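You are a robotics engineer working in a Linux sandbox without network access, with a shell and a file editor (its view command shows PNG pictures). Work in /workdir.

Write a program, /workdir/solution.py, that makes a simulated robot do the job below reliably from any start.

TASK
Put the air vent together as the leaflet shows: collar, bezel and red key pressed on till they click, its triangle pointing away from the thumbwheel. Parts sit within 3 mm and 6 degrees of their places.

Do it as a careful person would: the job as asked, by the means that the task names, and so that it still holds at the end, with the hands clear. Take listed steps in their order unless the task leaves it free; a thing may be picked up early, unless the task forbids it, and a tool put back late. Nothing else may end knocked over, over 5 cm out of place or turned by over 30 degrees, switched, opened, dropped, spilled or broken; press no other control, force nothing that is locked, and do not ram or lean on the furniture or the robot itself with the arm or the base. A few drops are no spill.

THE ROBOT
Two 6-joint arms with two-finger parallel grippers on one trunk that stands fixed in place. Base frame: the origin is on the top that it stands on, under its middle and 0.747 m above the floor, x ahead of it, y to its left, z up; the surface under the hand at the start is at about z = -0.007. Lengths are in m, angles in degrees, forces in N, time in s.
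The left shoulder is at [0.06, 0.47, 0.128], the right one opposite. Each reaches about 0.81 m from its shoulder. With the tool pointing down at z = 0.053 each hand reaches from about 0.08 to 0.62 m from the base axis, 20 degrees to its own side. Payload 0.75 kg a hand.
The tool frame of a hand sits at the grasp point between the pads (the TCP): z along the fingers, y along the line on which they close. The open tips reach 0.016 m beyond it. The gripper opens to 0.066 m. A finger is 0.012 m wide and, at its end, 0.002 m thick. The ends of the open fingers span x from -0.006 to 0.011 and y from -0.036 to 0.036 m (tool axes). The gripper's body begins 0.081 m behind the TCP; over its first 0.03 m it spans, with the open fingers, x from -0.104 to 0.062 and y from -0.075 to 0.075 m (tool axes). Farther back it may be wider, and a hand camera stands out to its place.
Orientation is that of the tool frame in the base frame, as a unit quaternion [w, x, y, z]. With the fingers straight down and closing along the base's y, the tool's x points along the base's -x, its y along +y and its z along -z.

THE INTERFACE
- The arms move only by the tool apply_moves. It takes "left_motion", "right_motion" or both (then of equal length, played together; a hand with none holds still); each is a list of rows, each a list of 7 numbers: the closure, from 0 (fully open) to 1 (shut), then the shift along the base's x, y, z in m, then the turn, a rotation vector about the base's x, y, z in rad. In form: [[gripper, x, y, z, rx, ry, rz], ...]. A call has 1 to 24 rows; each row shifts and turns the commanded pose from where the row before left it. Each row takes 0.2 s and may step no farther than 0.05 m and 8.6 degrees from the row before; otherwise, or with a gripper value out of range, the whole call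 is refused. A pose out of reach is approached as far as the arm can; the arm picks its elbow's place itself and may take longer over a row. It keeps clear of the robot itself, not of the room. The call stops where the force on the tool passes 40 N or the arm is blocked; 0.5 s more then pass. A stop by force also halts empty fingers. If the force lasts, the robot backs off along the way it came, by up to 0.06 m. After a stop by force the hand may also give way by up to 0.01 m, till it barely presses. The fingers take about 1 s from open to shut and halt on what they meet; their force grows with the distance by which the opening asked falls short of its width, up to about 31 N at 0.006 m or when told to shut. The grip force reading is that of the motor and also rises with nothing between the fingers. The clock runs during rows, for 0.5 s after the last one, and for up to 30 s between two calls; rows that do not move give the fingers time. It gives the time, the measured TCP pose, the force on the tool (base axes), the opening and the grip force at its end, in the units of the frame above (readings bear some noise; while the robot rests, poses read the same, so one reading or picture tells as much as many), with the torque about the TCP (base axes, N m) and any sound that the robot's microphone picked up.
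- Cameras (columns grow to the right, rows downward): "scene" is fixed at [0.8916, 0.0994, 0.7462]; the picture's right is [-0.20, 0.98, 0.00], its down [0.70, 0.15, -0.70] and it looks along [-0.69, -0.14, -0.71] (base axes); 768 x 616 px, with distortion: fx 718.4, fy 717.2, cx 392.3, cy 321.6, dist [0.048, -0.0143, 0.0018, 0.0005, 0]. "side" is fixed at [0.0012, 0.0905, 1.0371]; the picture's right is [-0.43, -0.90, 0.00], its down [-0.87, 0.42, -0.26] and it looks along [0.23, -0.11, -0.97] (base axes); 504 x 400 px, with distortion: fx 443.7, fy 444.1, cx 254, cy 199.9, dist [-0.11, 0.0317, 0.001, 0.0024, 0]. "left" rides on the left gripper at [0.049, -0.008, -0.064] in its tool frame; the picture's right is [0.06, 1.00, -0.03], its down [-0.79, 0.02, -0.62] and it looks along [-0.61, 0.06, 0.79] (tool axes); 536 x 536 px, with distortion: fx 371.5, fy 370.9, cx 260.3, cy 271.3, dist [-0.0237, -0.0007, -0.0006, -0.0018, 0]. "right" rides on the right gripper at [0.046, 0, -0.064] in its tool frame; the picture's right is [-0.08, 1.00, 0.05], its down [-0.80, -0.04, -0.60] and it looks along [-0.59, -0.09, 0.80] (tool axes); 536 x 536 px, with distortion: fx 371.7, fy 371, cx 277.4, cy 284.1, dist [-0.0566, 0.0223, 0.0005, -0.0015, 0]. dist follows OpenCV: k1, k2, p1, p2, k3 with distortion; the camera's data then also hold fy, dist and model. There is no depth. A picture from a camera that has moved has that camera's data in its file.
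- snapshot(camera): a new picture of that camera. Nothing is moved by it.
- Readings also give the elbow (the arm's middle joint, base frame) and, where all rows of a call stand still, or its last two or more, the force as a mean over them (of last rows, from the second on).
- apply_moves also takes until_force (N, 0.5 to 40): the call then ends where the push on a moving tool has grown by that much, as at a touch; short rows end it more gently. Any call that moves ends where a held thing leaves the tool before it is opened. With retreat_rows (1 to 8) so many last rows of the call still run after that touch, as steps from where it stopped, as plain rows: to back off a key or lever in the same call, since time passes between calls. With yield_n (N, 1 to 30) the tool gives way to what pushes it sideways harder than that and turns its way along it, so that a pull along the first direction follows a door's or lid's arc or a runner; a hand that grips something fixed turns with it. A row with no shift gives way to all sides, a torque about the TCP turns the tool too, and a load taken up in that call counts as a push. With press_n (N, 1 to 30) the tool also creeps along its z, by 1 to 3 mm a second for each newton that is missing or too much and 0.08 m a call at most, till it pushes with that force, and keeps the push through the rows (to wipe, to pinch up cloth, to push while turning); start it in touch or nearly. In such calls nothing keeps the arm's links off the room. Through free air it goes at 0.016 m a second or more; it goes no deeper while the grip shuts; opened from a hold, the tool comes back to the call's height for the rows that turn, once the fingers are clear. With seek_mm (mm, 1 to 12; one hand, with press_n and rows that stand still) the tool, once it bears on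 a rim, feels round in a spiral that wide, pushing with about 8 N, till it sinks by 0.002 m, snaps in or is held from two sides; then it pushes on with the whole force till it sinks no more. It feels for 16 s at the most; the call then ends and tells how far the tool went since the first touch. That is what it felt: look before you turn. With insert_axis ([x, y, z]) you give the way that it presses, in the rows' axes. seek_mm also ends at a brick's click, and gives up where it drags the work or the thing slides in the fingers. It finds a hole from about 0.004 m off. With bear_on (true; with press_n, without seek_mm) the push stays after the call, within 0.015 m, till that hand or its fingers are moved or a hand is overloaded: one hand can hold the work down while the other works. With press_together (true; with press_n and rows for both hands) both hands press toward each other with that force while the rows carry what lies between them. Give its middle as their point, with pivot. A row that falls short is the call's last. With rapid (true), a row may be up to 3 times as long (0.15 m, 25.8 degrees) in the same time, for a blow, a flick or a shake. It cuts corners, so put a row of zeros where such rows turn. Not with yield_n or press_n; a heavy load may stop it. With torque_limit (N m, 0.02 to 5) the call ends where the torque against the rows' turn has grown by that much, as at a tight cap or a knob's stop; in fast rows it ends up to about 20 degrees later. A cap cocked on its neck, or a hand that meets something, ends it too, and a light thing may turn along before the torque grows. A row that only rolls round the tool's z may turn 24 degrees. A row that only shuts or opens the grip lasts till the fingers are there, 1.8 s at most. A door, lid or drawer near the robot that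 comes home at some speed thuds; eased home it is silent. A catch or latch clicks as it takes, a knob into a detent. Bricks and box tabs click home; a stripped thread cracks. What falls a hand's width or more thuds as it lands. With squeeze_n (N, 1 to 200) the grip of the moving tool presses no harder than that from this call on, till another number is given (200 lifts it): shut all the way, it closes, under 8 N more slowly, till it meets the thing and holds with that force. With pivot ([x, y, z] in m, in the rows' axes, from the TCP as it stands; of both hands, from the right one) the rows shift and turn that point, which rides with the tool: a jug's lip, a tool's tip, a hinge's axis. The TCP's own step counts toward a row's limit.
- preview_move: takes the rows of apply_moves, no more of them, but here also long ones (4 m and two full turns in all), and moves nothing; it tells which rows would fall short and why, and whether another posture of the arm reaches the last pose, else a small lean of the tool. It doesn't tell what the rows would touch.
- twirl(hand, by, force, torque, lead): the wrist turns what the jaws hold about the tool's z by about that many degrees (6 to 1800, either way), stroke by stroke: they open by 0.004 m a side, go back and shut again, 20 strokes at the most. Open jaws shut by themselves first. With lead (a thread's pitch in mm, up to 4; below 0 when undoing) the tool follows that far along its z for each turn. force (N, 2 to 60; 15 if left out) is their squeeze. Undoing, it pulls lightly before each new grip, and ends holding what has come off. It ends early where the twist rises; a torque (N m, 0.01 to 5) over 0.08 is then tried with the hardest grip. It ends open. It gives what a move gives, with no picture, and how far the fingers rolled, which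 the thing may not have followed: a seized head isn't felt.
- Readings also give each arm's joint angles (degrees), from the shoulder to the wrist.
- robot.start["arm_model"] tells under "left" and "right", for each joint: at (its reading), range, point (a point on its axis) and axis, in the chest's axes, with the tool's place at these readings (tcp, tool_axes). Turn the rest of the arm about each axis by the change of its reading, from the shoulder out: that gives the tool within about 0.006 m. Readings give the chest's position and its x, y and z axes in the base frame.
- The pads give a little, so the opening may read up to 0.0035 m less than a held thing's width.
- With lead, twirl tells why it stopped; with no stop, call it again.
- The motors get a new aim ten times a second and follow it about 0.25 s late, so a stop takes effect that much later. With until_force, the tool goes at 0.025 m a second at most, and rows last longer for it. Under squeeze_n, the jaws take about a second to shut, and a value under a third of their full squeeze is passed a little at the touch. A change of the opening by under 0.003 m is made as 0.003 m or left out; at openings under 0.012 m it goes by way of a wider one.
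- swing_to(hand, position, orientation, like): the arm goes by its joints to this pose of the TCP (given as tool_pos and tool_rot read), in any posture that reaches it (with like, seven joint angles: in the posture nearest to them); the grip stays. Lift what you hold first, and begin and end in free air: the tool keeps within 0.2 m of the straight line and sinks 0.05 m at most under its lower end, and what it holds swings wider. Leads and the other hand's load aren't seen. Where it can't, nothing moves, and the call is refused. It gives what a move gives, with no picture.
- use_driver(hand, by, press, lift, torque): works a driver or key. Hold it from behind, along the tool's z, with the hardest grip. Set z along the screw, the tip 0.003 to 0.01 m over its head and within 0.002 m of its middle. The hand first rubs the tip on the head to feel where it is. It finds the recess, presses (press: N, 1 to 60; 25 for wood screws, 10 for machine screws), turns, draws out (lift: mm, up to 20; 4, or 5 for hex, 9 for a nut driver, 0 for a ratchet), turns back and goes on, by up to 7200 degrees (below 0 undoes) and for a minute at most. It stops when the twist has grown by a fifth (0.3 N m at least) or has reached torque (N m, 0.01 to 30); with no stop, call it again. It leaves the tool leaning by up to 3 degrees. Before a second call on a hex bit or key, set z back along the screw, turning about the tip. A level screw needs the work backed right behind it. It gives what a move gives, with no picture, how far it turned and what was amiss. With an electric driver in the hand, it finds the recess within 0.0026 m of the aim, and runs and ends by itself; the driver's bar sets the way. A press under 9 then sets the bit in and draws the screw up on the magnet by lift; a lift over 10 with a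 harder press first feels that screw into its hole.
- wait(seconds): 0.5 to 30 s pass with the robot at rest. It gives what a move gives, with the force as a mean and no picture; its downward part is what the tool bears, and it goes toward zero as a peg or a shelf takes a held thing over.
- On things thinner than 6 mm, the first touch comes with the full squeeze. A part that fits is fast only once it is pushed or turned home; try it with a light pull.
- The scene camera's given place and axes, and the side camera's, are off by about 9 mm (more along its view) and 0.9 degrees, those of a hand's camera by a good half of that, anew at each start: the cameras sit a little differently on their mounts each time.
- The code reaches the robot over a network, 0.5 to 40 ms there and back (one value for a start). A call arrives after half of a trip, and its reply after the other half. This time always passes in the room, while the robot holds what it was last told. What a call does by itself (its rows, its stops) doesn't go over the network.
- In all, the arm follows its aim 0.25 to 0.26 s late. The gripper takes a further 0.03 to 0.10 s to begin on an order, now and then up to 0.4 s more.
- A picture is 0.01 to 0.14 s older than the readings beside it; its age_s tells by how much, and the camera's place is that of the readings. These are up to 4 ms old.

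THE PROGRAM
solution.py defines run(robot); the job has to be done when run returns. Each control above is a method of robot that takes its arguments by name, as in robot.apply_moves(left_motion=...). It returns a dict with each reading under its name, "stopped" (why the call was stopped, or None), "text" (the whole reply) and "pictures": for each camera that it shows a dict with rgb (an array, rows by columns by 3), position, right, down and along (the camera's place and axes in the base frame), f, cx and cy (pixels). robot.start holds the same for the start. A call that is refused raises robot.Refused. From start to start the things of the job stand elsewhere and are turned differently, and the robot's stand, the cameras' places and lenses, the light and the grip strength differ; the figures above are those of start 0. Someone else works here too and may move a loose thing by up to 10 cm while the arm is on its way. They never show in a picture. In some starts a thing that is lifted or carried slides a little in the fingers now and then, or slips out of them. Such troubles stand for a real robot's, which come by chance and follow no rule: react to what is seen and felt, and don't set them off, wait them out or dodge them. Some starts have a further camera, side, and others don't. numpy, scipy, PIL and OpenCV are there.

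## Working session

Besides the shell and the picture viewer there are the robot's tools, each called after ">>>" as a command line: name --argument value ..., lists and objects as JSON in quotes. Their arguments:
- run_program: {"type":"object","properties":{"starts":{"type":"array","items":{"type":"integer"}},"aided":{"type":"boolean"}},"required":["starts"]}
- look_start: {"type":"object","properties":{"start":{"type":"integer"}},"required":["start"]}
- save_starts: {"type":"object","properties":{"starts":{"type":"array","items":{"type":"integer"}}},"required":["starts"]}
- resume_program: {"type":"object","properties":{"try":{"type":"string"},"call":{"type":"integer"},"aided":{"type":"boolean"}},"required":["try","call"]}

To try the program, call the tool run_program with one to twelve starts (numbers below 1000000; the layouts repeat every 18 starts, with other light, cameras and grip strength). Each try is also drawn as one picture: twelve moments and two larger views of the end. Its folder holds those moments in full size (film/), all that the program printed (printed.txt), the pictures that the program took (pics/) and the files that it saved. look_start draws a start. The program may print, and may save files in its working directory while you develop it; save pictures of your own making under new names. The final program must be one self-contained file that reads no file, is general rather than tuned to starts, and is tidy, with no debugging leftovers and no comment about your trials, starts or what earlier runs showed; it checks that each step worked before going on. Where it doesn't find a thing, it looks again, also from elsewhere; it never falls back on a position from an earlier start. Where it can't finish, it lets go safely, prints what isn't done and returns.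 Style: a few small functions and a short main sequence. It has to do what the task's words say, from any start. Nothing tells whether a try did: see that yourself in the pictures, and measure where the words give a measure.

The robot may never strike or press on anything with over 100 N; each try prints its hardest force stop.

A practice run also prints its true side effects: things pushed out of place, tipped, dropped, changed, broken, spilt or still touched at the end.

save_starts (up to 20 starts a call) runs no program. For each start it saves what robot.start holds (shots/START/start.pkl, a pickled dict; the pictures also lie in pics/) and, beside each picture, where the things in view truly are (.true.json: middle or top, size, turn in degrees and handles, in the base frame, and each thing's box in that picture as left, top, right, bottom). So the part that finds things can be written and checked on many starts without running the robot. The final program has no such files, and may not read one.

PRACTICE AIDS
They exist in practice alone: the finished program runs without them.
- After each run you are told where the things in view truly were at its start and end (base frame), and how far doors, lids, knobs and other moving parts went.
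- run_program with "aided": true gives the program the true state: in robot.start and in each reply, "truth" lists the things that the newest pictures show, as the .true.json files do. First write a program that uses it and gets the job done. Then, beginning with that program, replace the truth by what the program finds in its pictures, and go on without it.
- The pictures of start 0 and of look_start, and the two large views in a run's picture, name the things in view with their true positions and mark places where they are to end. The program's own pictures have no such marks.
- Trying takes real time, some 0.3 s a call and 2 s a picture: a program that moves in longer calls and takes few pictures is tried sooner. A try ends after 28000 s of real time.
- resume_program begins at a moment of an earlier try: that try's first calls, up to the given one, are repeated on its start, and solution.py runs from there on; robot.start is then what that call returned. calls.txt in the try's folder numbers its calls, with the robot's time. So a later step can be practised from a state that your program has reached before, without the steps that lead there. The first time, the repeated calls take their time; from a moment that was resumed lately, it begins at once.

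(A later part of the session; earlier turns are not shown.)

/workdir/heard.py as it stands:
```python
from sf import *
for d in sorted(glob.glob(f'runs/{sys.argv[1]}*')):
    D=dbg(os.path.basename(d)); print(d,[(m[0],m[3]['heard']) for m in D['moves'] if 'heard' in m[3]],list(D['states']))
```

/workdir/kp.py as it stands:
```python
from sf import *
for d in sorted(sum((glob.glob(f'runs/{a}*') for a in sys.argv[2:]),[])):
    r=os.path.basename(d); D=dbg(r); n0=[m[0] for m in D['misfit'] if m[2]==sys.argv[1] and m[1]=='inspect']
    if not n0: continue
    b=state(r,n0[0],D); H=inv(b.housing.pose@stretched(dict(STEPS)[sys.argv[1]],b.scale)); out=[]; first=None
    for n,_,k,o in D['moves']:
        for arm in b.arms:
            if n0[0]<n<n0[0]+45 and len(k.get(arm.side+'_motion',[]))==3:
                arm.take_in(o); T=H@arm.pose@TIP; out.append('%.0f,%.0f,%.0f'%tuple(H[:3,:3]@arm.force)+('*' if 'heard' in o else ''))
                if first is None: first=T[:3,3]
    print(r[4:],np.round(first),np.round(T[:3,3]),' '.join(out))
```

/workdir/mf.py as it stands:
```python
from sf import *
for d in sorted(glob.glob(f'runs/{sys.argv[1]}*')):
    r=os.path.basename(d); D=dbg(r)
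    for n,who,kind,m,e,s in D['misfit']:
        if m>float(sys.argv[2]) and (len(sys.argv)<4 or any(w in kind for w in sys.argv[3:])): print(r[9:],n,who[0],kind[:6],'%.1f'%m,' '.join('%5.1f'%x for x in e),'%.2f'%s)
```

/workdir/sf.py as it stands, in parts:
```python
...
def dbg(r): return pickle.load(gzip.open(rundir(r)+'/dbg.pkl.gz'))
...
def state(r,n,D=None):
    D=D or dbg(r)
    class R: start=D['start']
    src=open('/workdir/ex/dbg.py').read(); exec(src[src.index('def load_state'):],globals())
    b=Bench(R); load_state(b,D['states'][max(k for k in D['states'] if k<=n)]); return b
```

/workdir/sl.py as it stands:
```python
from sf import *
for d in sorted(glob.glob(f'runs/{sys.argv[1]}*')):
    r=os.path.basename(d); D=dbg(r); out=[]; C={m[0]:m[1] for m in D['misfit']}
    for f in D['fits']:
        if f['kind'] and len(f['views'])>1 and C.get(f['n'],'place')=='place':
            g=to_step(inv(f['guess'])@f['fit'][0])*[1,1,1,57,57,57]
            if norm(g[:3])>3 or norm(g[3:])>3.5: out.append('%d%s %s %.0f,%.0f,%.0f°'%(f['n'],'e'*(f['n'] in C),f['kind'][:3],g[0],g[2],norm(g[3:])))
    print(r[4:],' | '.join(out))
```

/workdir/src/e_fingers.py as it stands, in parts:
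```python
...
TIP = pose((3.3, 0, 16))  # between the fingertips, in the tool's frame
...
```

```bash
cd /workdir && python3 heard.py 017_start303; python3 hl.py 017_start303 895 945 key collar| cut -c1-170; python3 heard.py 017_start305; python3 hl.py 017_start305 975 999 key | cut -c1-150; python3 kp.py bezel 017 | cut -c1-200;  python3 kp.py collar 017 | cut -c1-200
```

```text
runs/017_start303 [(405, 'snap'), (854, 'snap'), (921, 'snap'), (926, 'pop'), (1056, 'pop')] [53, 94, 141, 186, 231, 276, 326, 383, 410, 457, 460, 560, 610, 613, 670, 673, 727, 730, 776, 779, 835, 860, 863, 912, 945]
895 r  79.0  26.1  84.6 |   0.5  -0.4  -0.3   0.0  -0.0  -0.1 | F 1 -2 -2 w23.9  
896 r  74.9  24.0  85.1 |  -1.1   0.1   0.5  -0.2   0.5  -0.7 | F 3 4 -0 w23.9  
897 r  74.7  24.2  85.0 |  -0.2   0.4   0.2  -0.8   0.7  -0.6 | F 6 -1 -6 w23.9  
898 r  74.9  23.3  85.7 |  -0.2  -0.3   1.0  -0.9   0.7  -0.7 | F 8 -1 -3 w23.9  
899 r  75.1  23.8  83.8 |  -0.2   0.4   0.5  -0.6   0.8  -0.7 | F 7 2 0 w23.9  
900 r  75.1  23.0  83.9 |  -0.3  -0.3   0.2  -0.9   0.7  -0.6 | F 9 -1 -2 w23.9  
901 r  76.2  24.1  81.9 |   0.3   0.2  -0.5   0.1   0.2   0.1 | F -11 7 2 w23.9  
902 r  76.2  24.2  81.9 | rows 1 | F -3 2 -0 w23.9  
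903 true ([-1.0, -2.0, 50.0], 0, 0) ([76.0, 21.0, 86.0], 0, 1)
905 fit key  76.2  22.8  79.4  -1.1   0.0   0.2 0.75 moved  -0.0  -0.4   0.1  -1.4   0.0   0.1 #203 misfit 0.2
906 r  76.2  24.2  81.9 | rows 2 | F -3 2 0 w31.9  
907 r  76.4  23.3  86.0 |   0.2  -0.9  -0.9  -0.2  -0.1  -0.1 | F -0 0 -7 w31.9  
908 r  75.8  24.2  91.1 |  -0.4   0.0  -0.8  -0.1  -0.2   0.1 | F -1 1 -7 w31.9  
909 r  75.6  24.6  95.6 |  -0.5   0.4  -1.3   0.0  -0.3   0.3 | F -1 1 -7 w31.9  
910 true ([-1.0, -2.0, 50.0], 0, 0) ([75.0, 21.0, 86.0], 0, 0)
912 fit key  76.1  23.5  79.4  -1.8   0.7   0.8 0.84 moved   0.2   0.7   0.1  -1.8   0.7   0.8 #207 misfit 0.6
913 l -427.2 119.3 262.9 | rows 17 | F 5 5 3 w66.1  
914 r 309.9 -21.2 261.5 | rows 17 | F -1 2 -5 w31.9  
915 r  75.9  21.0 110.5 | rows 19 | F -1 1 5 w0.0  
916 r  76.1  20.6 103.3 |   0.2  -1.3  -3.4  -0.5  -0.6  -0.0 | F -1 1 4 w0.0  
917 r  75.3  22.1 102.8 |  -0.6  -0.8  -0.6   0.2  -0.4   0.1 | F -9 7 0 w0.0  
918 r  76.2  21.4  99.2 |   0.6  -1.1  -0.1   0.2  -0.1  -0.0 | F -1 2 5 w0.0  
919 r  74.7  21.4  95.1 |  -1.2  -1.5  -0.8  -0.1   0.1   0.1 | F -2 1 7 w0.0  
920 r  75.0  21.5  95.1 |  -0.9  -1.4   0.0  -0.3  -0.0  -0.1 | F 1 -3 -3 w0.0  
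921 r  76.4  23.4  95.3 |   0.5   0.5   0.2   0.0   0.1   0.0 | F 4 -5 -2 w0.0 snap 
922 r  77.4  23.2  95.1 | rows 3 | F 4 -5 0 w0.0  
923 r  77.5  23.2  95.0 | rows 3 | F -1 -1 4 w0.0  
924 r  77.8  23.1  94.6 | rows 3 | F -1 -3 9 w0.0  
925 r  77.8  23.0  94.6 | rows 3 | F -4 1 14 w0.0  
926 r  78.0  23.0  94.4 | rows 3 | F -5 1 23 w0.0 pop 
927 r  76.4  24.5  95.3 | rows 2 | F -4 3 2 w0.0  
928 r  77.4  25.4  99.2 |   0.9   0.8  -0.1   0.4  -0.1   0.2 | F -1 1 -5 w0.0  
929 r  76.0  25.9 103.3 |  -0.5   1.4  -0.0   0.3   0.1  -0.1 | F -0 2 -7 w0.0  
930 l -427.2 119.4 262.9 | rows 1 | F -0 -0 -0 w66.1  
931 l -427.2 119.4 262.9 | rows 2 | F -3 -2 -2 w66.1  
932 l -426.9 119.2 267.5 |   0.3  -0.2  -0.4   0.0  -0.2  -0.5 | F -2 -4 -5 w66.1  
933 l -426.0 120.6 270.8 |   1.1   1.3  -2.1  -0.4   0.2  -0.3 | F -4 -5 -6 w66.1  
934 l -426.6 119.0 278.6 |   0.6  -0.4   0.7  -0.1  -0.3  -0.2 | F 1 1 -5 w66.1  
935 r  74.9  25.7 103.3 | rows 1 | F -2 1 2 w0.0  
936 r  75.5  24.8 102.9 | rows 2 | F 4 -4 -1 w10.1  
937 r  74.3  24.2 106.1 |  -1.2  -0.6  -1.7  -0.1  -0.2   0.1 | F 0 1 -6 w10.1  
938 r  74.2  24.0 110.9 |  -1.3  -0.8  -2.0  -0.2  -0.3   0.2 | F -1 1 -7 w10.1  
939 r  73.5  24.5 117.3 |  -2.0  -0.2  -0.6  -0.2  -0.4   0.2 | F -1 1 -6 w10.1  
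940 r 310.2 -22.6 263.5 | rows 19 | F -0 2 -6 w10.1  
941 l -88.5  -5.4 191.9 | rows 19 | F -9 -0 -1 w66.1  
942 r 202.9 -82.3 205.5 | rows 9 | F -3 4 5 w65.5  
943 true ([-1.0, -2.0, 50.0], 0, 0) ([75.0, 22.0, 86.0], 1, 0)
945 fit key  76.1  23.5  80.4   0.9  -0.1   1.7 0.66 moved   0.2   0.6   1.1   0.9  -0.1   1.7 #211 
runs/017_start305 [(527, 'snap'), (912, 'snap'), (984, 'snap')] [89, 139, 182, 230, 274, 318, 362, 408, 455, 509, 532, 608, 611, 661, 664, 709, 712, 758, 761, 834, 837, 893, 918, 921, 966, 985]
975 r  73.3  22.2  90.0 | rows 3 | F -2 0 0 w0.0  
976 r  75.7  22.2  88.8 | rows 3 | F 0 -1 5 w0.0  
977 r  76.1  22.1  88.3 | rows 3 | F -2 -1 8 w0.0  
978 r  76.2  22.0  88.2 | rows 3 | F -3 0 14 w0.0  
979 r  76.8  22.0  88.3 | rows 3 | F -4 1 17 w0.0  
980 r  77.6  21.7  88.1 | rows 3 | F -6 4 25 w0.0  
981 r  78.9  21.7  88.1 | rows 3 | F -5 1 30 w0.0  
982 r  79.0  21.8  88.1 | rows 3 | F -7 1 33 w0.0  
983 r  75.0  22.3  90.1 | rows 3 | F 2 -1 0 w0.0  
984 r  74.6  22.2  93.8 |  -0.4  -0.1  -0.3   0.0  -0.0   0.1 | F -1 -1 -8 w0.0 snap 
985 r  74.5  22.0  98.5 |  -0.5  -0.2   0.4   0.0   0.2   0.3 | F -2 0 -7 w0.0  
986 true ([74.0, 22.0, 82.0], -1, 0)
989 l -461.4 -24.9 265.6 | rows 1 | F -2 -6 -7 w66.0  
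990 l -461.3 -24.9 265.6 | rows 2 | F -1 -4 -2 w66.0  
991 l -460.9 -24.3 272.8 |   0.4   0.6   2.2   0.4  -0.2   0.1 | F -3 -6 -6 w66.0  
992 l -459.2 -23.3 275.0 |   2.1   1.6  -0.6  -0.6   0.0   0.1 | F -3 -6 -7 w66.0  
993 l -460.9 -26.5 282.6 |   0.3  -1.6   2.0   0.2  -0.3   0.2 | F 0 1 -6 w66.0  
994 r  75.5  22.0  98.3 | rows 1 | F 2 -3 -2 w0.0  
995 r  75.7  21.5  98.3 | rows 2 | F 0 -2 0 w9.9  
996 r  77.2  20.9 101.3 |   1.5  -0.6  -2.0  -0.3  -0.6   0.2 | F -2 1 -7 w9.9  
997 r  77.0  20.6 107.1 |   1.3  -0.9  -1.2  -0.3  -0.6  -0.1 | F -1 2 -7 w9.9  
998 r  77.0  20.5 112.8 |   1.4  -1.0  -0.5  -0.3  -0.5   0.0 | F -2 1 -7 w9.9  
999 r 290.8 -21.9 263.6 | rows 19 | F -1 -0 -6 w9.9  
start300 [-81.   0.  35.] [85.  1. 33.] -0,-1,1 -1,1,1 3,2,4 -2,2,4 9,3,10 -1,-0,6*
start301 [-92.   0.  40.] [-95.   0.  39.] 3,0,3 -3,1,3 1,1,6 -1,0,6 3,2,9*
start302 [-82.   1.  36.] [-13.  -7.  76.] 3,2,2 -3,2,1 8,3,7 -2,-1,4* 15,-7,-3
start303 [-92.  -0.  40.] [-95.  -1.  37.] -5,-1,1 -1,1,2 -2,-0,6 -1,1,5 -3,0,7*
start304 [-87.   0.  37.] [90.  0. 36.] 2,2,3 -2,3,3 5,2,7 -4,3,6*
start305 [-87.   0.  37.] [91.  1. 35.] -1,2,2 -3,3,0 -2,-2,5 -4,3,6 -1,-1,9 -2,0,5*
start306 [-89.   2.  38.] [-93.   1.  36.] 6,5,3 -0,-0,3 3,1,4 -3,2,7 3,2,9*
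start307 [-90.   1.  40.] [97.  0. 36.] 3,-0,2 -3,3,1 5,-0,5 0,0,3 1,0,6 -7,5,9 9,-1,12 -7,4,10*
start308 [-91.   0.  37.] [-93.  -0.  36.] 4,4,6 1,1,1 6,3,6 0,-1,3 9,4,11 -2,0,6 8,4,14*
start309 [-94.  -0.  40.] [101.   0.  37.] 4,2,4 2,-2,1 2,1,4 -1,2,4 2,0,10 -2,2,6*
start310 [-82.  -0.  36.] [85.  0. 34.] 2,1,1 -2,1,1 3,2,4 -7,3,7 3,1,7 -5,1,7*
start311 [-87.  -1.  38.] [88. -0. 36.] 5,3,5 -1,-1,3 4,2,7 -1,-0,6 1,-1,9 -2,1,9*AttributeError: 'NoneType' object has no attribute 'rint'

The above exception was the direct cause of the following exception:

Traceback (most recent call last):
  File "/workdir/kp.py", line 11, in <module>
    print(r[4:],np.round(first),np.round(T[:3,3]),' '.join(out))
                ~~~~~~~~^^^^^^^
TypeError: loop of ufunc does not support argument 0 of type NoneType which has no callable rint method
```

```bash
cd /workdir && python3 hl.py 017_start303 946 1062 key collar bezel| cut -c1-150 | awk 'NR<22 || NR>88 || /true|fit/'; python3 - <<'E'
from sf import *
for r in ('017_start303','017_start305','017_start302','016_start40'):
    D=dbg(r)
    for m in D['moves']:
        if 'heard' in m[3]: print(r,m[0],m[3]['heard'],[l for l in m[3]['text'].split('\n') if 'heard' in l or 'sound' in l])
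E
```

```text
946 l -427.9 118.6 260.8 | rows 17 | F 6 6 4 w66.1  
947 r  75.8  24.4 118.2 | rows 9 | F 8 -6 -3 w31.5  
948 r  75.4  25.3 111.2 |  -0.5   1.2  -1.8   0.0   0.0   0.0 | F -1 1 4 w31.5  
949 r  76.2  24.2 107.4 |   0.2   0.4  -0.4  -0.0  -0.2   0.1 | F -6 5 3 w31.5  
950 r  76.3  23.6 103.7 |   0.3   0.1   1.1   0.0  -0.1   0.1 | F -4 3 3 w31.5  
951 r  75.9  23.3  96.7 |  -0.4  -0.3  -2.2   0.0   0.1  -0.0 | F -2 1 5 w31.5  
952 r  76.3  22.9  91.8 |   0.1  -0.6  -2.4  -0.4  -0.5   0.1 | F 0 -1 4 w31.5  
953 r  76.1  23.5  89.2 |  -0.0   0.0  -0.2   0.1  -0.3   0.3 | F -10 8 0 w31.5  
954 r  74.6  23.2  84.6 |  -1.5  -0.2  -0.0  -0.1   0.0  -0.0 | F -0 -1 4 w31.5  
955 r  76.3  22.3  85.6 |   0.2  -1.1   1.1   0.2   0.2   0.1 | F -10 8 -1 w31.5  
956 r  76.0  23.1  84.1 |  -0.1  -0.4  -0.4   0.1  -0.1   0.1 | F 8 -6 -1 w31.5  
957 r  75.7  23.3  84.0 | rows 2 | F 4 -4 -0 w23.9  
958 r  75.8  23.7  88.6 |   0.1   0.4  -0.3  -0.2  -0.3   0.0 | F 1 1 -8 w23.9  
959 r  75.6  22.7  91.3 |  -0.1  -0.6  -2.4  -0.3  -0.4  -0.0 | F -2 2 -10 w23.9  
960 r  75.9  22.8  97.7 |   0.2  -0.5  -0.7   0.1  -0.1  -0.0 | F -2 1 -10 w23.9  
961 r  75.9  23.6 102.8 |   0.2   0.3  -0.5   0.0  -0.3   0.0 | F -1 2 -9 w23.9  
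962 r  79.9  24.0 107.8 | rows 5 | F 0 -0 2 w23.9  
963 l -85.9  -5.9 208.5 | rows 17 | F -9 -1 -2 w66.1  
964 true ([-1.0, -5.0, 95.0], -2, 17) ([3.0, 0.0, 117.0], -2, 17) ([80.0, 23.0, 110.0], -1, 17)
966 fit key  78.8  23.2 102.5 -14.1  12.0   0.9 0.87 moved  -0.4  -0.4  -1.7  -2.5   0.4   0.1 #214 
967 r  80.3  23.4 100.6 |   0.8  -1.4  -2.9  -0.1  -0.3   0.1 | F -9 11 -2 w23.9  
984 true ([-8.0, -8.0, 57.0], 0, 1) ([-7.0, -8.0, 81.0], 0, 1) ([69.0, 16.0, 92.0], 1, 1)
986 fit key  69.8  18.3  84.5  -1.6   0.9   0.8 0.69 moved   0.1   0.1   1.5  -1.5   0.2   0.1 #217 misfit 5.6
992 true ([-4.0, 1.0, 83.0], 0, 17) ([0.0, -3.0, 106.0], 0, 17) ([79.0, 15.0, 108.0], 1, 18)
994 fit key  78.0  19.7 101.8  13.4  11.0  -1.2 0.84 moved   0.1  -0.2   0.7   1.8   0.1  -0.3 #220 
1015 true ([-6.0, -4.0, 55.0], 0, 0) ([-6.0, -4.0, 78.0], 0, 0) ([70.0, 20.0, 91.0], 1, 0)
1017 fit key  70.5  22.1  83.6  -2.0   0.3   0.9 0.85 moved   0.0   0.1   0.3  -2.5  -0.6   0.1 #223 misfit 4.7
1023 true ([-2.0, -3.0, 94.0], -1, 15) ([3.0, 1.0, 117.0], -1, 15) ([80.0, 25.0, 111.0], 0, 15)
1025 fit key  78.4  25.9 103.4 -11.5  11.2   1.5 0.87 moved   0.0  -0.0   0.1   0.2  -0.2   0.0 #226 
1039 true ([-11.0, -7.0, 57.0], 0, 1) ([-10.0, -8.0, 81.0], 0, 1) ([66.0, 16.0, 92.0], 1, 1)
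1041 fit key  66.8  17.9  85.0  -1.3   1.0   0.5 0.72 moved   0.1  -0.3   1.6  -1.5   0.3  -0.1 #229 misfit 6.4
1042 r  65.2  16.4  88.9 |  -1.5  -1.1  -2.3   0.2  -0.4   0.0 | F 2 -2 -8 w23.9  
1043 r  65.4  16.5  91.6 |  -1.3  -1.0  -4.6   0.0  -0.6   0.4 | F -1 0 -10 w23.9  
1044 r  64.7  16.6  98.0 |  -2.0  -0.9  -3.2   0.1  -0.5   0.6 | F -4 2 -8 w23.9  
1045 r  64.6  16.8 105.6 |  -2.0  -0.6  -0.6   0.3  -0.1   0.5 | F -3 2 -9 w23.9  
1046 r  78.4  24.4 105.1 | rows 12 | F 7 -8 -3 w23.9  
1047 true ([-1.0, -7.0, 94.0], 1, 14) ([3.0, -3.0, 117.0], 1, 14) ([79.0, 24.0, 111.0], 2, 15)
1049 fit key  78.3  24.6 104.0 -10.9  10.7   3.0 0.88 moved   0.0  -0.0   0.1   0.4  -0.0  -0.1 #232 
1050 r  77.8  24.3  99.9 |  -0.5  -0.5  -0.8   0.1  -0.2   0.1 | F -0 1 3 w23.9  
1051 r  78.1  25.3  95.2 |  -0.1  -0.0  -0.9   0.5  -0.3   0.2 | F -3 5 1 w23.9  
1052 r  78.3  24.2  90.9 |   0.2  -1.2   0.5  -0.1  -0.0  -0.2 | F -1 1 6 w23.9  
1053 r  76.8  25.7  90.3 |  -1.4   0.3   4.6   0.4   0.3  -0.4 | F 1 -1 14 w23.9  
1054 r  73.3  22.6  89.3 |  -2.4  -0.1   3.5  -0.3   0.5  -0.8 | F 6 -1 11 w24.1  
1055 r  72.9  22.0  89.0 |  -2.8  -0.7   3.1  -0.4   0.8  -0.9 | F 0 4 16 w24.1  
1056 r  65.2  15.3  89.1 |  -8.3  -6.9   2.0  -1.1   1.5   0.1 | F -3 4 0 w23.9 pop 
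1057 r  66.8  16.7  86.8 |  -2.0  -1.2   0.2  -0.2   0.5   0.1 | F 3 -2 2 w23.9  
1058 r  67.8  18.1  85.7 |  -4.5  -2.4   1.6  -0.4   0.7   0.3 | F 4 -5 10 w23.9  
1059 r  67.9  18.9  86.1 |  -8.1  -4.2   4.3  -0.1   1.3   0.5 | F 0 -3 14 w23.9  
1060 r  66.3  18.4  86.8 | rows 1 | F 7 -4 1 w23.9  
1061 true ([-10.0, -9.0, 56.0], 2, 2) ([-9.0, -10.0, 80.0], 2, 2) ([66.0, 16.0, 93.0], 2, 6)
1062 true ([-10.0, -9.0, 56.0], 2, 2) ([-10.0, -10.0, 80.0], 2, 2) ([66.0, 16.0, 93.0], 2, 6)
017_start303 405 snap ['heard: snap']
017_start303 854 snap ['heard: snap']
017_start303 921 snap ['heard: snap']
017_start303 926 pop ['heard: pop']
017_start303 1056 pop ['heard: pop']
017_start305 527 snap ['heard: snap']
017_start305 912 snap ['heard: snap']
017_start305 984 snap ['heard: snap']
017_start302 347 snap ['heard: snap']
017_start302 695 snap ['heard: snap']
017_start302 746 snap ['heard: snap']
016_start40 375 snap ['heard: snap']
016_start40 742 snap ['heard: snap']
016_start40 788 snap ['heard: snap']
```

```bash
cd /workdir && python3 mf.py 016 3.4 bezel collar; python3 mf.py 017 3.4 bezel collar; python3 hl.py 017_start300 690 735 bezel | cut -c1-140
```

```text
29 710 p bezel 17.7  -2.4  -0.5   9.3   7.8  -1.8   0.3 0.69
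30 364 p collar 3.8   0.5  -0.3   2.0   0.1  -1.1   0.2 0.75
30 776 p bezel 12.6 -13.0  -9.2   7.0   2.1  -2.6   1.8 0.58
30 809 p bezel 8.1  -2.1   6.1   6.6   0.5   0.7  -0.1 0.81
40 677 p bezel 8.1  -0.7   0.0   4.9  -2.8  -0.7  -0.1 0.75
79 692 p bezel 5.2   0.2  -5.2   1.8  -0.1  -2.1  -0.0 0.47
300 730 p bezel 4.0  -4.3  -5.3   2.1   2.2   0.0   0.2 0.45
300 737 i bezel 5.2   0.2  -3.6   4.2  -0.6  -0.4  -0.1 0.68
300 805 p bezel 7.2  -1.1  -4.7   3.3  -1.6  -1.7  -0.1 0.53
300 832 p bezel 12.2  -0.7   0.2   5.9   4.1   2.1   0.2 0.57
300 869 p bezel 5.7  -1.0  -2.1   2.8   0.5  -1.6   0.3 0.47
300 920 p bezel 14.7  -4.6  -7.4  -2.9   5.2  -5.1   2.4 0.54
301 352 p collar 8.1   3.1  -0.8   5.5   2.2   0.7   0.0 0.61
301 382 p collar 8.1   0.2   1.4   4.1   4.0   0.7  -0.1 0.61
302 666 p bezel 3.4   0.3  -0.9   2.6  -0.6  -0.2  -0.1 0.75
304 818 p bezel 7.7   0.8  -3.5   3.4   2.9  -1.4  -0.9 0.48
309 320 p collar 3.9   1.4  -0.7   2.1   0.3  -1.0  -0.0 0.77
309 775 p bezel 18.0  -3.9  -8.9   7.9   2.1  -5.5   0.9 0.55
690 r 322.8  86.8  -3.7 |   0.6  -0.3   0.0  -0.2   0.0   0.0 | F -0 2 -1 w18.0  
691 r 322.7  86.8  -3.7 |   0.5  -0.3   0.0  -0.2   0.0   0.1 | F -0 -3 -1 w18.0  
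692 r 322.4  86.8  -3.7 | rows 2 | F 1 -5 0 w6.3  
693 r 321.9  88.1   1.8 |  -0.6   1.3   0.7  -0.0   0.0  -0.1 | F 1 0 -8 w6.3  
694 r 322.6  88.4   6.6 |   0.1   1.6   0.7   0.4  -0.2  -0.1 | F -1 7 -5 w6.3  
695 r 321.8  86.9  11.8 |  -0.6   0.1   1.1   0.1   0.0  -0.3 | F -0 0 -8 w6.3  
696 r 322.0  86.5  16.5 |  -0.4  -0.3   1.0   0.2  -0.0  -0.3 | F 0 0 -7 w6.3  
697 r  33.8 -21.9 117.1 | rows 24 | F 9 -6 -2 w6.3  
698 r  18.5 -34.5  93.0 | rows 3 | F -1 1 5 w6.3  
699 l -164.2 -40.2 204.9 | rows 11 | F 1 2 5 w66.0  
700 true ([1.0, 2.0, 96.0], 0, 6)
702 fit bezel   1.3   2.1  87.1  -4.5   3.0   0.1 0.71 moved  -0.1   0.3   1.2   1.3   0.4   0.0 #166 
703 r  18.8 -34.8  85.3 |  -0.2  -1.2  -2.7   0.1  -0.3   0.0 | F 5 -4 1 w6.3  
704 r  18.9 -33.7  82.1 |  -0.6  -1.0  -0.9   0.2  -0.1  -0.0 | F 12 -7 -2 w6.3  
705 r  18.5 -33.6  77.0 |  -0.7  -0.4  -0.2   0.0   0.0   0.1 | F -2 1 6 w6.3  
706 r  19.3 -31.9  72.3 |  -0.2   0.8  -0.1   0.2  -0.0   0.0 | F -1 1 5 w6.3  
707 r  15.3 -39.7  72.4 |  -1.4  -3.1   0.2  -1.4   0.8   0.0 | F 10 -2 -3 w6.1  
708 r  15.1 -39.7  72.7 |  -1.6  -3.2   0.2  -1.6   0.9  -0.2 | F 4 2 0 w6.1  
709 r  15.1 -39.8  72.7 |  -1.6  -3.3   0.0  -1.6   0.9  -0.2 | F 5 2 1 w6.1  
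710 r  14.3 -39.2  72.1 |  -2.2  -2.7   1.7  -2.1   1.5  -0.9 | F 18 -4 -2 w6.1  
711 r  14.2 -39.3  72.1 |  -2.3  -2.7   1.7  -2.0   1.4  -0.9 | F 5 5 -0 w6.1  
712 r  14.2 -39.5  72.1 |  -2.3  -2.9   1.7  -2.0   1.4  -0.9 | F 3 5 -0 w6.0  
713 r  14.5 -41.8  70.5 |  -1.6  -5.3   1.5  -2.1   1.5  -0.5 | F 17 -3 -2 w6.1  
714 r  13.7 -41.2  69.8 |  -2.4  -4.6   0.8  -2.3   1.2  -0.8 | F 18 -3 -2 w6.1  
715 r  13.6 -41.2  69.8 |  -2.5  -4.6   0.0  -2.3   1.3  -0.7 | F 4 6 2 w6.1  
716 r  12.0 -46.9  67.5 |  -4.1  -9.7   2.2  -2.6   1.2  -0.7 | F -9 11 1 w6.3  
717 r  11.7 -47.1  67.5 |  -4.4  -9.9   2.2  -2.5   1.2  -1.0 | F 10 -1 4 w6.3  
718 r  11.9 -47.1  67.0 |  -4.3  -9.9   1.7  -2.3   0.9  -1.0 | F 10 -1 6 w6.3  
719 r  11.9 -48.1  63.9 |  -2.1  -5.7  -0.5  -1.2   0.5  -0.3 | F -12 8 1 w6.3  
720 r  12.3 -44.5  63.1 |  -3.9  -6.8   1.1  -1.4   0.6  -0.4 | F -9 7 3 w6.3  
721 r  12.3 -43.9  62.7 |  -3.8  -6.1   0.8  -1.0   0.6  -0.2 | F 3 -1 2 w6.3  
722 r  12.3 -43.9  62.7 |  -3.8  -6.1  -0.0  -1.0   0.8  -0.3 | F -1 1 2 w6.3  
723 r  12.4 -43.5  62.5 |  -2.2  -3.1  -0.2  -0.4   0.3  -0.1 | F -7 2 5 w6.3  
724 r  12.8 -43.0  62.8 |  -4.0  -6.0   1.3  -0.6   0.5   0.1 | F -6 -1 2 w6.3  
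725 r  13.0 -42.6  62.9 |  -3.8  -5.6   1.4  -0.3   0.3   0.2 | F -10 3 6 w6.3  
726 r  13.0 -42.6  62.9 |  -3.8  -5.6   1.4  -0.3   0.3   0.2 | F -10 3 4 w6.3  
727 r  13.0 -42.6  62.9 | rows 1 | F -6 3 4 w6.3  
728 true ([-5.0, -8.0, 76.0], 0, 13)
730 fit bezel  -4.3  -5.3  59.5   2.2   0.0   0.2 0.45 moved  -0.3   0.4   0.7   2.4  -0.3  -0.0 #169 misfit 4.0
731 r  13.0 -42.6  62.9 | rows 2 | F 5 -3 -2 w14.3  
732 r  14.9 -42.8  63.9 |   1.8  -0.2  -4.0  -0.0  -0.5   0.0 | F -1 1 -7 w14.3  
733 r  13.6 -42.1  69.9 |   0.6   0.5  -3.0   0.1  -0.3   0.0 | F -1 1 -7 w14.3  
734 r  14.0 -42.2  77.1 |   0.9   0.5  -0.8   0.2   0.1   0.0 | F -3 1 -6 w14.3  
735 true ([-3.0, -4.0, 73.0], 0, 2)
```

```bash
cd /workdir && cat > gs.py <<'E'
from sf import *
kind=sys.argv[1]
for d in sorted(sum((glob.glob(f'runs/{a}*') for a in sys.argv[2:]),[])):
    r=os.path.basename(d); D=dbg(r); b=state(r,10**6,D); M={m[0]:m for m in D['moves']}
    for t in b.things:
        if t.kind==kind and t.tried:
            m=t.tried[0]; ms=[x for x in D['misfit'] if x[2]==kind]
            if not ms: continue
            w=M[max(n for n in M if n<ms[0][0])][3][m.arm.side+'_gripper_width']*1000
            print(r[4:],m.arm.side[0],np.round((m.tool@TIP)[:3,3]),np.round(m.tool[:3,0],1),'w%.1f'%(w-m.width),' '.join('%s%.1f'%(x[1][0],x[3]) for x in ms))
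E
python3 gs.py bezel 016 017; python3 gs.py collar 016 017
```

```text
start139 r [19. 42.  6.] [ 1. -0. -0.] w-0.9 p2.0 i0.8
start29 r [ 19. -43.   6.] [ 1. -0. -0.] w-1.0 p17.7 p1.9 i0.3
start30 r [ 17. -37.   5.] [ 1. -0. -0.] w-3.3 p12.6 p8.1 p1.9 i1.1
start37 r [18. 41.  6.] [ 1. -0. -0.] w-1.0 p1.7 i0.5
start40 r [17. 37.  5.] [ 1. -0. -0.] w-1.1 p8.1 p2.3 i0.4
start79 r [ 18. -39.   5.] [-1.  0. -0.] w-1.0 p5.2 p2.9 i0.5
start300 r [ 17. -37.   5.] [ 1. -0. -0.] w-0.9 p4.0 i5.2 p7.2 p12.2 p5.7 p14.7 i2.5
start301 r [19. 42.  6.] [ 1. -0. -0.] w-0.8 p1.9 i0.5
start302 r [17. 38.  5.] [ 1. -0. -0.] w-1.0 p3.4 i0.5
start303 r [ 19. -41.   6.] [ 1. -0. -0.] w-1.1 p3.4 i0.5
start304 r [ 18. -39.   5.] [ 1. -0. -0.] w-0.9 p7.7 p2.2 i0.3
start305 r [18. 39.  5.] [ 1. -0. -0.] w-1.1 p1.4 i0.2
start306 r [ 18. -40.   6.] [ 1. -0. -0.] w-3.9 p2.4 i1.3
start307 r [18. 41.  6.] [ 1. -0. -0.] w-1.1 p1.1 i0.3
start308 r [18. 41.  6.] [ 1. -0. -0.] w-1.1 p2.3 i0.5
start309 r [ 19. -43.   6.] [ 1. -0. -0.] w-0.7 p18.0 p3.3 i0.1
start311 r [ 18. -39.   5.] [ 1. -0. -0.] w-1.1 p2.4 i0.7
start139 l [  8. -41.  22.] [-1.   0.  -0.2] w-0.7 p3.4 i0.3
start29 l [  9. -41.  21.] [-1.  0. -0.] w-0.7 p2.0 i0.5
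start30 l [  7. -36.  19.] [-1.   0.  -0.2] w-1.0 p3.8 i0.4
start37 l [ 8. 39. 20.] [-1.  0. -0.] w-0.7 p2.6 i0.9
start40 l [  7. -36.  19.] [-1.   0.  -0.2] w-1.1 p3.3 i0.9
start79 l [  8. -38.  20.] [-1.  0. -0.] w-0.9 p1.8 i0.5
start300 l [  7. -36.  19.] [-1.   0.  -0.2] w-0.9 p1.4 i0.5
start301 l [  8. -41.  22.] [-1.   0.  -0.2] w-0.5 p8.1 p8.1 p1.8 i1.1
start302 l [  8. -36.  19.] [-1.  0. -0.] w-0.9 p2.3 i0.8
start303 l [  8. -40.  21.] [-1.   0.  -0.2] w-0.9 p1.4 i0.4
start304 l [  8. -38.  20.] [-1.   0.  -0.2] w-0.7 p2.1 i0.6
start305 l [  8. -38.  21.] [-0.9  0.  -0.4] w-1.0 p2.4 i1.7
start306 l [  8. -39.  20.] [-1.  0. -0.] w-0.8 p1.5 i0.3
start307 l [ 8. 39. 20.] [-1.  0. -0.] w-0.9 p2.1 i0.5
start308 l [  8. -39.  21.] [-1.   0.  -0.2] w-0.7 p1.9 i0.4
start309 l [  9. -41.  21.] [-1.  0. -0.] w-0.7 p3.9 i0.3
start310 l [  7. -36.  19.] [-1.   0.  -0.2] w-0.9 p2.2 i0.5
start311 l [  8. -38.  20.] [-1.   0.  -0.2] w-0.8 p2.4 i1.3
```

```bash
cd /workdir && python3 sl.py 017 | cut -c1-250; cat > tr.py <<'E'
# tr.py RUN name from to: changes of truth
from sf import *
D=dbg(sys.argv[1]); last=None
for n in sorted(D['truth']):
    t=[(np.round(1000*np.array(t['centre'])).tolist(),t['yaw'],t['tilt']) for t in D['truth'][n] if sys.argv[2] in t['name']]
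    if t and t!=last and int(sys.argv[3])<=n<=int(sys.argv[4]): print(n,*t); last=t
E
python3 tr.py 017_start310 thumbwheel 0 800; python3 tr.py 017_start311 key 0 830; python3 hl.py 017_start304 686 699 thumbwheel | cut -c1-140;  python3 tr.py 017_start304 thumbwheel 0 735; python3 hl.py 017_start306 573 586 thumbwheel | cut -c1-140;  python3 tr.py 017_start306 thumbwheel 0 625
```

```text
start300 812 bez -1,9,3° | 832e bez 1,-6,4° | 877 bez -1,8,7° | 920e bez -2,-3,8° | 955 bez -3,-9,9°
start301 317 col 10,-3,1° | 352e col 2,5,2° | 382e col -1,2,4° | 390 col 0,-2,4° | 616e sla -0,3,2° | 873 key -0,-1,4°
start302 750 key -0,-2,11°
start303 560 sla -1,3,3° | 1063e key -0,1,4°
start304 745 thu -0,2,5° | 818e bez 4,2,4° | 826 bez -1,8,5° | 849e bez -1,-5,2°
start305 571e tab 2,-1,7° | 806 thu 0,1,4°
start306 175 van -0,-3,1° | 312 col -3,-4,2° | 441 sla 1,-3,5° | 634 thu 0,-4,6° | 708e bez 1,-4,0° | 769 key -1,-1,5° | 784e key 1,0,5°
start307 
start308 358 col -1,-3,1° | 664e thu 0,-4,2°
start309 602e thu 0,-5,4° | 609 thu -0,6,8° | 775e bez 2,8,6° | 783 bez -3,-2,7°
start310 217 van 0,-3,1° | 347 col 0,-11,0° | 638 sla -1,-4,4° | 692 thu 9,-18,3°
start311 158 van 0,-3,1° | 430 tab -1,-3,1°
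1 ([298.0, -16.0, 6.0], -46.0, 0)
674 ([348.0, 13.0, 4.0], 148.0, 92)
676 ([367.0, 26.0, 3.0], -94.0, 57)
1 ([151.0, 64.0, -3.0], -91.0, 0)
802 ([99.0, 83.0, -3.0], -78.0, 0)
803 ([71.0, 93.0, -3.0], -78.0, 0)
686 true ([-12.0, 181.0, 8.0], 60, 0)
687 l -419.2 -18.0 263.4 | rows 9 | F 1 1 -6 w66.0  
688 r  -8.7 180.8  51.2 | rows 12 | F -1 0 4 w23.3  
689 fit thumbwheel -13.1 180.5   9.6   0.0  -0.0 -119.5 0.73 moved   0.1   1.6   0.7  -0.0  -0.0  -1.3 #162 
690 r  -9.2 182.5  48.0 |   1.0   1.8   2.2   0.5   0.3  -0.2 | F -1 2 4 w23.3  
691 r -12.1 180.6  43.6 |  -0.4  -0.0   3.2   0.6   0.3   0.2 | F 0 -1 4 w23.3  
692 r -11.3 179.5  33.5 |   1.7  -1.0  -1.6  -0.3  -0.2   0.2 | F 11 -12 1 w23.3  
693 r -13.1 181.4  32.9 |  -0.1   0.9  -0.6  -0.1   0.1  -0.1 | F 8 -9 2 w23.3  
694 r -12.7 180.4  26.4 |   0.5  -0.7  -1.2  -0.2   0.1  -0.0 | F -1 2 5 w23.3  
695 r -12.2 180.2  19.5 |   0.9  -0.6  -2.8  -0.6  -0.2  -0.1 | F 12 -14 1 w23.3  
696 r -12.9 180.5  14.9 |   0.2   0.0  -2.2  -0.2  -0.1  -0.1 | F -7 8 0 w23.3  
697 r -12.9 180.5  14.9 | rows 2 | F -1 2 -0 w20.7  
698 l -420.8 -17.0 263.5 | rows 1 | F 0 -2 2 w66.0  
699 l -421.1 -16.8 263.5 | rows 2 | F -0 -3 1 w66.0  
1 ([489.0, -10.0, 8.0], -25.0, 0)
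697 ([489.0, -10.0, 8.0], -26.0, 0)
698 ([489.0, -10.0, 8.0], -26.0, 1)
699 ([489.0, -10.0, 8.0], -26.0, 0)
702 ([488.0, -11.0, 8.0], -26.0, 0)
703 ([489.0, -10.0, 8.0], -26.0, 1)
704 ([490.0, -9.0, 8.0], -25.0, 3)
705 ([494.0, -1.0, 8.0], -25.0, 34)
706 ([499.0, 9.0, 8.0], -25.0, 74)
735 ([497.0, 10.0, 8.0], -25.0, 75)
573 true ([95.0, -141.0, 9.0], 51, 0)
574 l -374.9 -47.7 263.1 | rows 10 | F -4 -6 -7 w66.0  
575 r  54.2 -85.8 111.1 | rows 24 | F -14 6 0 w23.6  
576 r  93.7 -135.0  47.9 | rows 16 | F -1 1 4 w23.6  
577 fit thumbwheel  93.4 -134.0   7.7  -0.2  -0.1 -127.7 0.77 moved  -0.4   0.7  -0.6  -0.2   0.1  -2.5 #140 
578 r  93.6 -135.0  41.0 |  -0.0  -0.4  -1.7   0.1  -0.0  -0.2 | F -1 1 4 w23.6  
579 r  94.1 -135.6  37.1 |   0.6  -1.3  -0.3   0.1   0.1   0.0 | F -0 0 5 w23.6  
580 r  93.6 -135.1  31.8 |   0.1  -1.1  -0.5  -0.1  -0.2   0.2 | F 5 -2 2 w23.6  
581 r  93.6 -134.6  25.7 |   0.1   0.1  -0.3  -0.0  -0.1   0.1 | F -1 1 4 w23.6  
582 r  93.5 -134.7  20.4 |   0.0  -0.3   0.4   0.1  -0.1   0.1 | F -1 2 4 w23.6  
583 r  93.1 -134.2  14.2 |  -0.3  -0.2   0.0   0.0  -0.2  -0.0 | F -1 1 5 w23.6  
584 r  93.4 -135.0  12.9 | rows 2 | F -2 1 4 w21.0  
585 l -374.8 -47.7 263.1 | rows 1 | F -1 -5 -6 w66.0  
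586 l -374.8 -47.7 263.1 | rows 2 | F -2 -5 -5 w66.0  
1 ([161.0, -95.0, 10.0], -39.0, 0)
584 ([161.0, -94.0, 10.0], -39.0, 2)
591 ([163.0, -92.0, 9.0], -39.0, 11)
624 ([162.0, -91.0, 10.0], -38.0, 11)
625 ([162.0, -90.0, 15.0], -38.0, 11)
```

```bash
cd /workdir && for r in 016 017; do python3 mf.py $r 3.9 vane; done;  for r in 016 017; do python3 mf.py $r 3.9 slat; done; for r in 016 017; do python3 mf.py $r 3.9 wheel key; done; python3 hl.py 017_start304 262 305 | cut -c1-125
```

```text
139 281 p vane 4.5   1.9  -1.7   4.2   0.9  -0.5  -0.0 0.58
30 285 p vane 6.2   1.4  -1.9   5.1  -0.2  -1.6   0.0 0.62
40 139 p vane 4.1  -0.1   0.7   3.3   0.2   1.1   0.1 0.73
304 283 p vane 4.9   1.7  -0.6   4.2   0.0  -1.0   0.8 0.72
304 317 p vane 5.0   1.4  -0.2   3.9  -0.2  -1.7  -0.1 0.68
310 94 p vane 5.8   1.9   1.5   4.7   0.2   1.6  -0.6 0.61
310 167 p vane 5.7   0.9   2.8   5.0   0.5  -1.1   0.3 0.63
311 95 p vane 4.3   1.6   1.8   3.8   0.4  -0.8   0.2 0.70
139 494 p slat 5.4   0.7  -0.4   3.7   0.7   1.4   0.4 0.80
139 525 p slat 4.0   1.1   0.6   3.2   0.3   0.6   0.0 0.82
37 423 p tabbed 4.4   1.4   0.9   3.6   0.1   0.6   0.0 0.74
301 588 p slat 6.9   0.6   1.9   5.2   0.7   1.3  -0.3 0.86
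301 616 p slat 5.0   1.3  -0.4   2.9   1.0   1.7   0.3 0.84
303 502 p slat 4.4  -0.4   0.3  -2.2   0.8   1.8   0.1 0.61
303 542 i slat 4.0  -0.3   0.4  -2.8   0.7  -0.9   0.1 0.72
303 720 p slat 4.0   0.3  -0.2  -1.4   0.9   2.1   0.1 0.83
305 571 p tabbed 14.3   3.0  -0.3   5.9  -0.3  -6.8  -0.1 0.74
310 496 p slat 4.4   0.9   0.3   2.8  -0.0  -1.3   0.0 0.85
310 577 p slat 4.1   0.6  -0.2  -2.0  -0.3  -1.7   0.0 0.76
311 503 p slat 6.1   0.8  -0.5   4.1  -1.1  -1.6   0.1 0.81
311 532 p slat 7.3   1.1   1.9   5.7   0.2  -1.2   0.8 0.85
29 628 p thumbw 4.7  -1.7  -3.9  -4.6  -8.3   0.1  -0.1 0.50
37 802 p key 4.7  -4.6  -6.6   2.5  -0.7   0.6   0.4 0.80
303 986 p key 5.6  -6.1  -4.6   5.2  -1.6   0.9   0.8 0.69
303 1017 p key 4.7  -5.4  -0.7   4.3  -2.0   0.3   0.9 0.85
303 1041 p key 6.4  -9.1  -5.0   5.7  -1.3   1.0   0.5 0.72
303 1063 p key 7.0  -9.9  -4.5   6.0   4.3   0.3   0.6 0.79
305 799 p thumbw 4.7   0.8  -0.3   4.6  -2.1   0.3  -1.2 0.62
309 602 p thumbw 4.8  -1.4  -5.2  -4.8  -4.1   0.0   0.0 0.52
309 625 p thumbw 8.1   2.4   3.4   8.0   0.6   0.4  -1.2 0.65
309 648 p thumbw 6.5   1.2   0.9   6.4  -1.3   0.5  -0.4 0.58
309 886 p key 4.9  -6.6  -6.8   3.7   1.9   0.5   0.8 0.88
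309 912 p key 4.1  -2.1   1.4   3.9   0.3   0.5   0.2 0.85
264 fit vane -44.5   0.8  69.7   1.2  -0.9 109.3 0.63 moved  -0.1  -0.2  -0.4   1.2   0.6  -0.4 #64 
265 l -44.0  -0.8  59.5 |  -0.6  -1.6  -0.2   0.0   0.1  -0.1 | F 0 1 4 w2.4  
266 l -42.1   0.1  54.2 |   0.4  -0.2   0.2   0.1  -0.2  -0.2 | F -2 -1 2 w2.4  
267 l -42.8   0.2  49.4 |  -0.6  -0.0   0.2   0.0   0.1   0.2 | F 2 1 4 w2.4  
268 l -43.2   0.1  44.3 |  -0.9  -0.1   0.1   0.1   0.0   0.2 | F 2 1 4 w2.4  
269 l -44.2  -0.5  37.0 |  -1.7  -0.8  -2.1  -0.2   0.5   0.1 | F -15 -6 0 w2.4  
270 l -40.9   1.0  37.0 |   1.6   0.6  -0.1   0.1  -0.1   0.1 | F 6 2 -0 w2.4  
271 l -42.6   0.2  35.4 |  -0.2  -0.2  -1.6  -0.0   0.1   0.1 | F 19 8 -1 w2.4  
272 l -42.5   0.4  38.3 |  -0.0   0.1  -0.8  -0.0   0.3   0.1 | F 2 0 -7 w2.4  
273 l -42.3   1.9  38.5 |   0.1   1.4   0.2   0.2  -0.4   0.1 | F 4 1 0 w2.4  
274 l -42.3   1.8  39.4 |   0.1   1.2   0.9   0.2  -0.3   0.1 | F -16 -7 -1 w2.4  
275 l -41.9   1.8  38.2 |   0.4   1.1   0.0   0.0  -0.1   0.0 | F -15 -6 -2 w2.4  
276 l -42.0   1.8  38.6 |   0.4   1.0   0.4   0.1  -0.2   0.4 | F 11 5 2 w2.4  
277 l -41.9   1.6  32.3 |   0.3   0.1  -1.3   0.2   0.0  -0.1 | F -7 -4 3 w2.4  
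278 l -41.9   1.6  32.1 |   0.5   0.3   3.5   0.3  -0.1   0.1 | F -5 -3 7 w2.4  
279 l -41.7   1.6  31.8 |   0.7   0.3   3.3   0.4  -0.2   0.3 | F 7 2 13 w2.4  
280 l -41.7   1.6  31.8 | rows 1 | F 3 1 3 w2.4  
283 fit vane -41.9   1.7  36.5   0.8  -0.8  90.3 0.72 moved  -0.1   0.4   0.6   0.6   0.2   0.5 #67 misfit 4.9
284 l -43.2   1.0  32.1 |  -1.6  -0.6  -4.7  -0.2   0.4  -0.5 | F -1 1 -6 w2.4  
285 l -43.1   1.3  37.8 |  -1.5  -0.3  -4.0  -0.1   0.5  -0.1 | F 3 1 -6 w2.4  
286 l -42.4   1.6  44.2 |  -0.8  -0.0  -2.6  -0.1   0.3  -0.2 | F 3 1 -7 w2.4  
287 l -42.4   1.7  50.3 |  -0.8   0.1  -1.5  -0.1   0.3  -0.2 | F 3 -0 -7 w2.4  
288 l -42.9   1.1  65.1 | rows 10 | F 2 1 5 w2.4  
291 fit vane -43.3   1.3  68.3  -1.4   1.6  69.4 0.66 moved  -0.1  -0.1  -1.5  -2.0   0.9  -0.3 #70 
292 l -43.5   2.4  56.5 |  -0.9   1.9  -3.5  -0.2   0.3   0.0 | F 19 8 0 w2.4  
293 l -42.3   0.4  52.3 |  -0.1   0.5  -2.6  -0.0   0.3  -0.1 | F 20 8 -1 w2.4  
294 l -42.7   0.1  52.5 |  -0.5   0.2  -2.4  -0.0   0.3  -0.1 | F 21 9 -2 w2.4  
295 l -42.2   0.6  55.3 |  -0.1   0.6   0.4   0.1  -0.1  -0.1 | F 18 8 -2 w2.4  
296 l -42.2   0.4  50.9 |   0.0   0.1   0.7   0.1  -0.3  -0.0 | F 3 2 4 w2.4  
297 l -43.0  -0.1  46.2 |  -0.8  -0.3   1.1  -0.1   0.1  -0.0 | F -13 -5 -0 w2.4  
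298 l -41.7  -0.7  42.6 |   0.5  -0.7   2.5  -0.1  -0.4  -0.0 | F 2 0 5 w2.4  
299 l -43.6  -0.3  39.5 |  -1.5  -0.2  -0.5  -0.1   0.3  -0.0 | F -15 -6 -1 w2.4  
300 l -40.9  -0.5  39.4 |   1.3  -0.5  -0.1  -0.3  -0.5   0.1 | F 0 0 -1 w2.4  
301 l -43.3  -0.4  39.7 |  -1.1  -0.3   0.3  -0.2   0.2  -0.0 | F -5 -2 -4 w2.4  
302 l -41.4   0.6  39.5 |   0.8   0.7  -0.2   0.1  -0.3  -0.0 | F 3 1 -1 w2.4  
303 l -41.4   0.6  39.5 |   0.8   0.7  -0.0   0.1  -0.3  -0.0 | F 5 2 -2 w2.4  
304 l -42.4   0.2  39.5 |  -0.9  -0.4  -0.1  -0.1   0.2  -0.3 | F -8 -3 -3 w2.4  
305 l -42.5   1.2  39.8 |  -0.7   0.7   0.3   0.0   0.2  -0.0 | F -9 -3 -2 w2.4  
```

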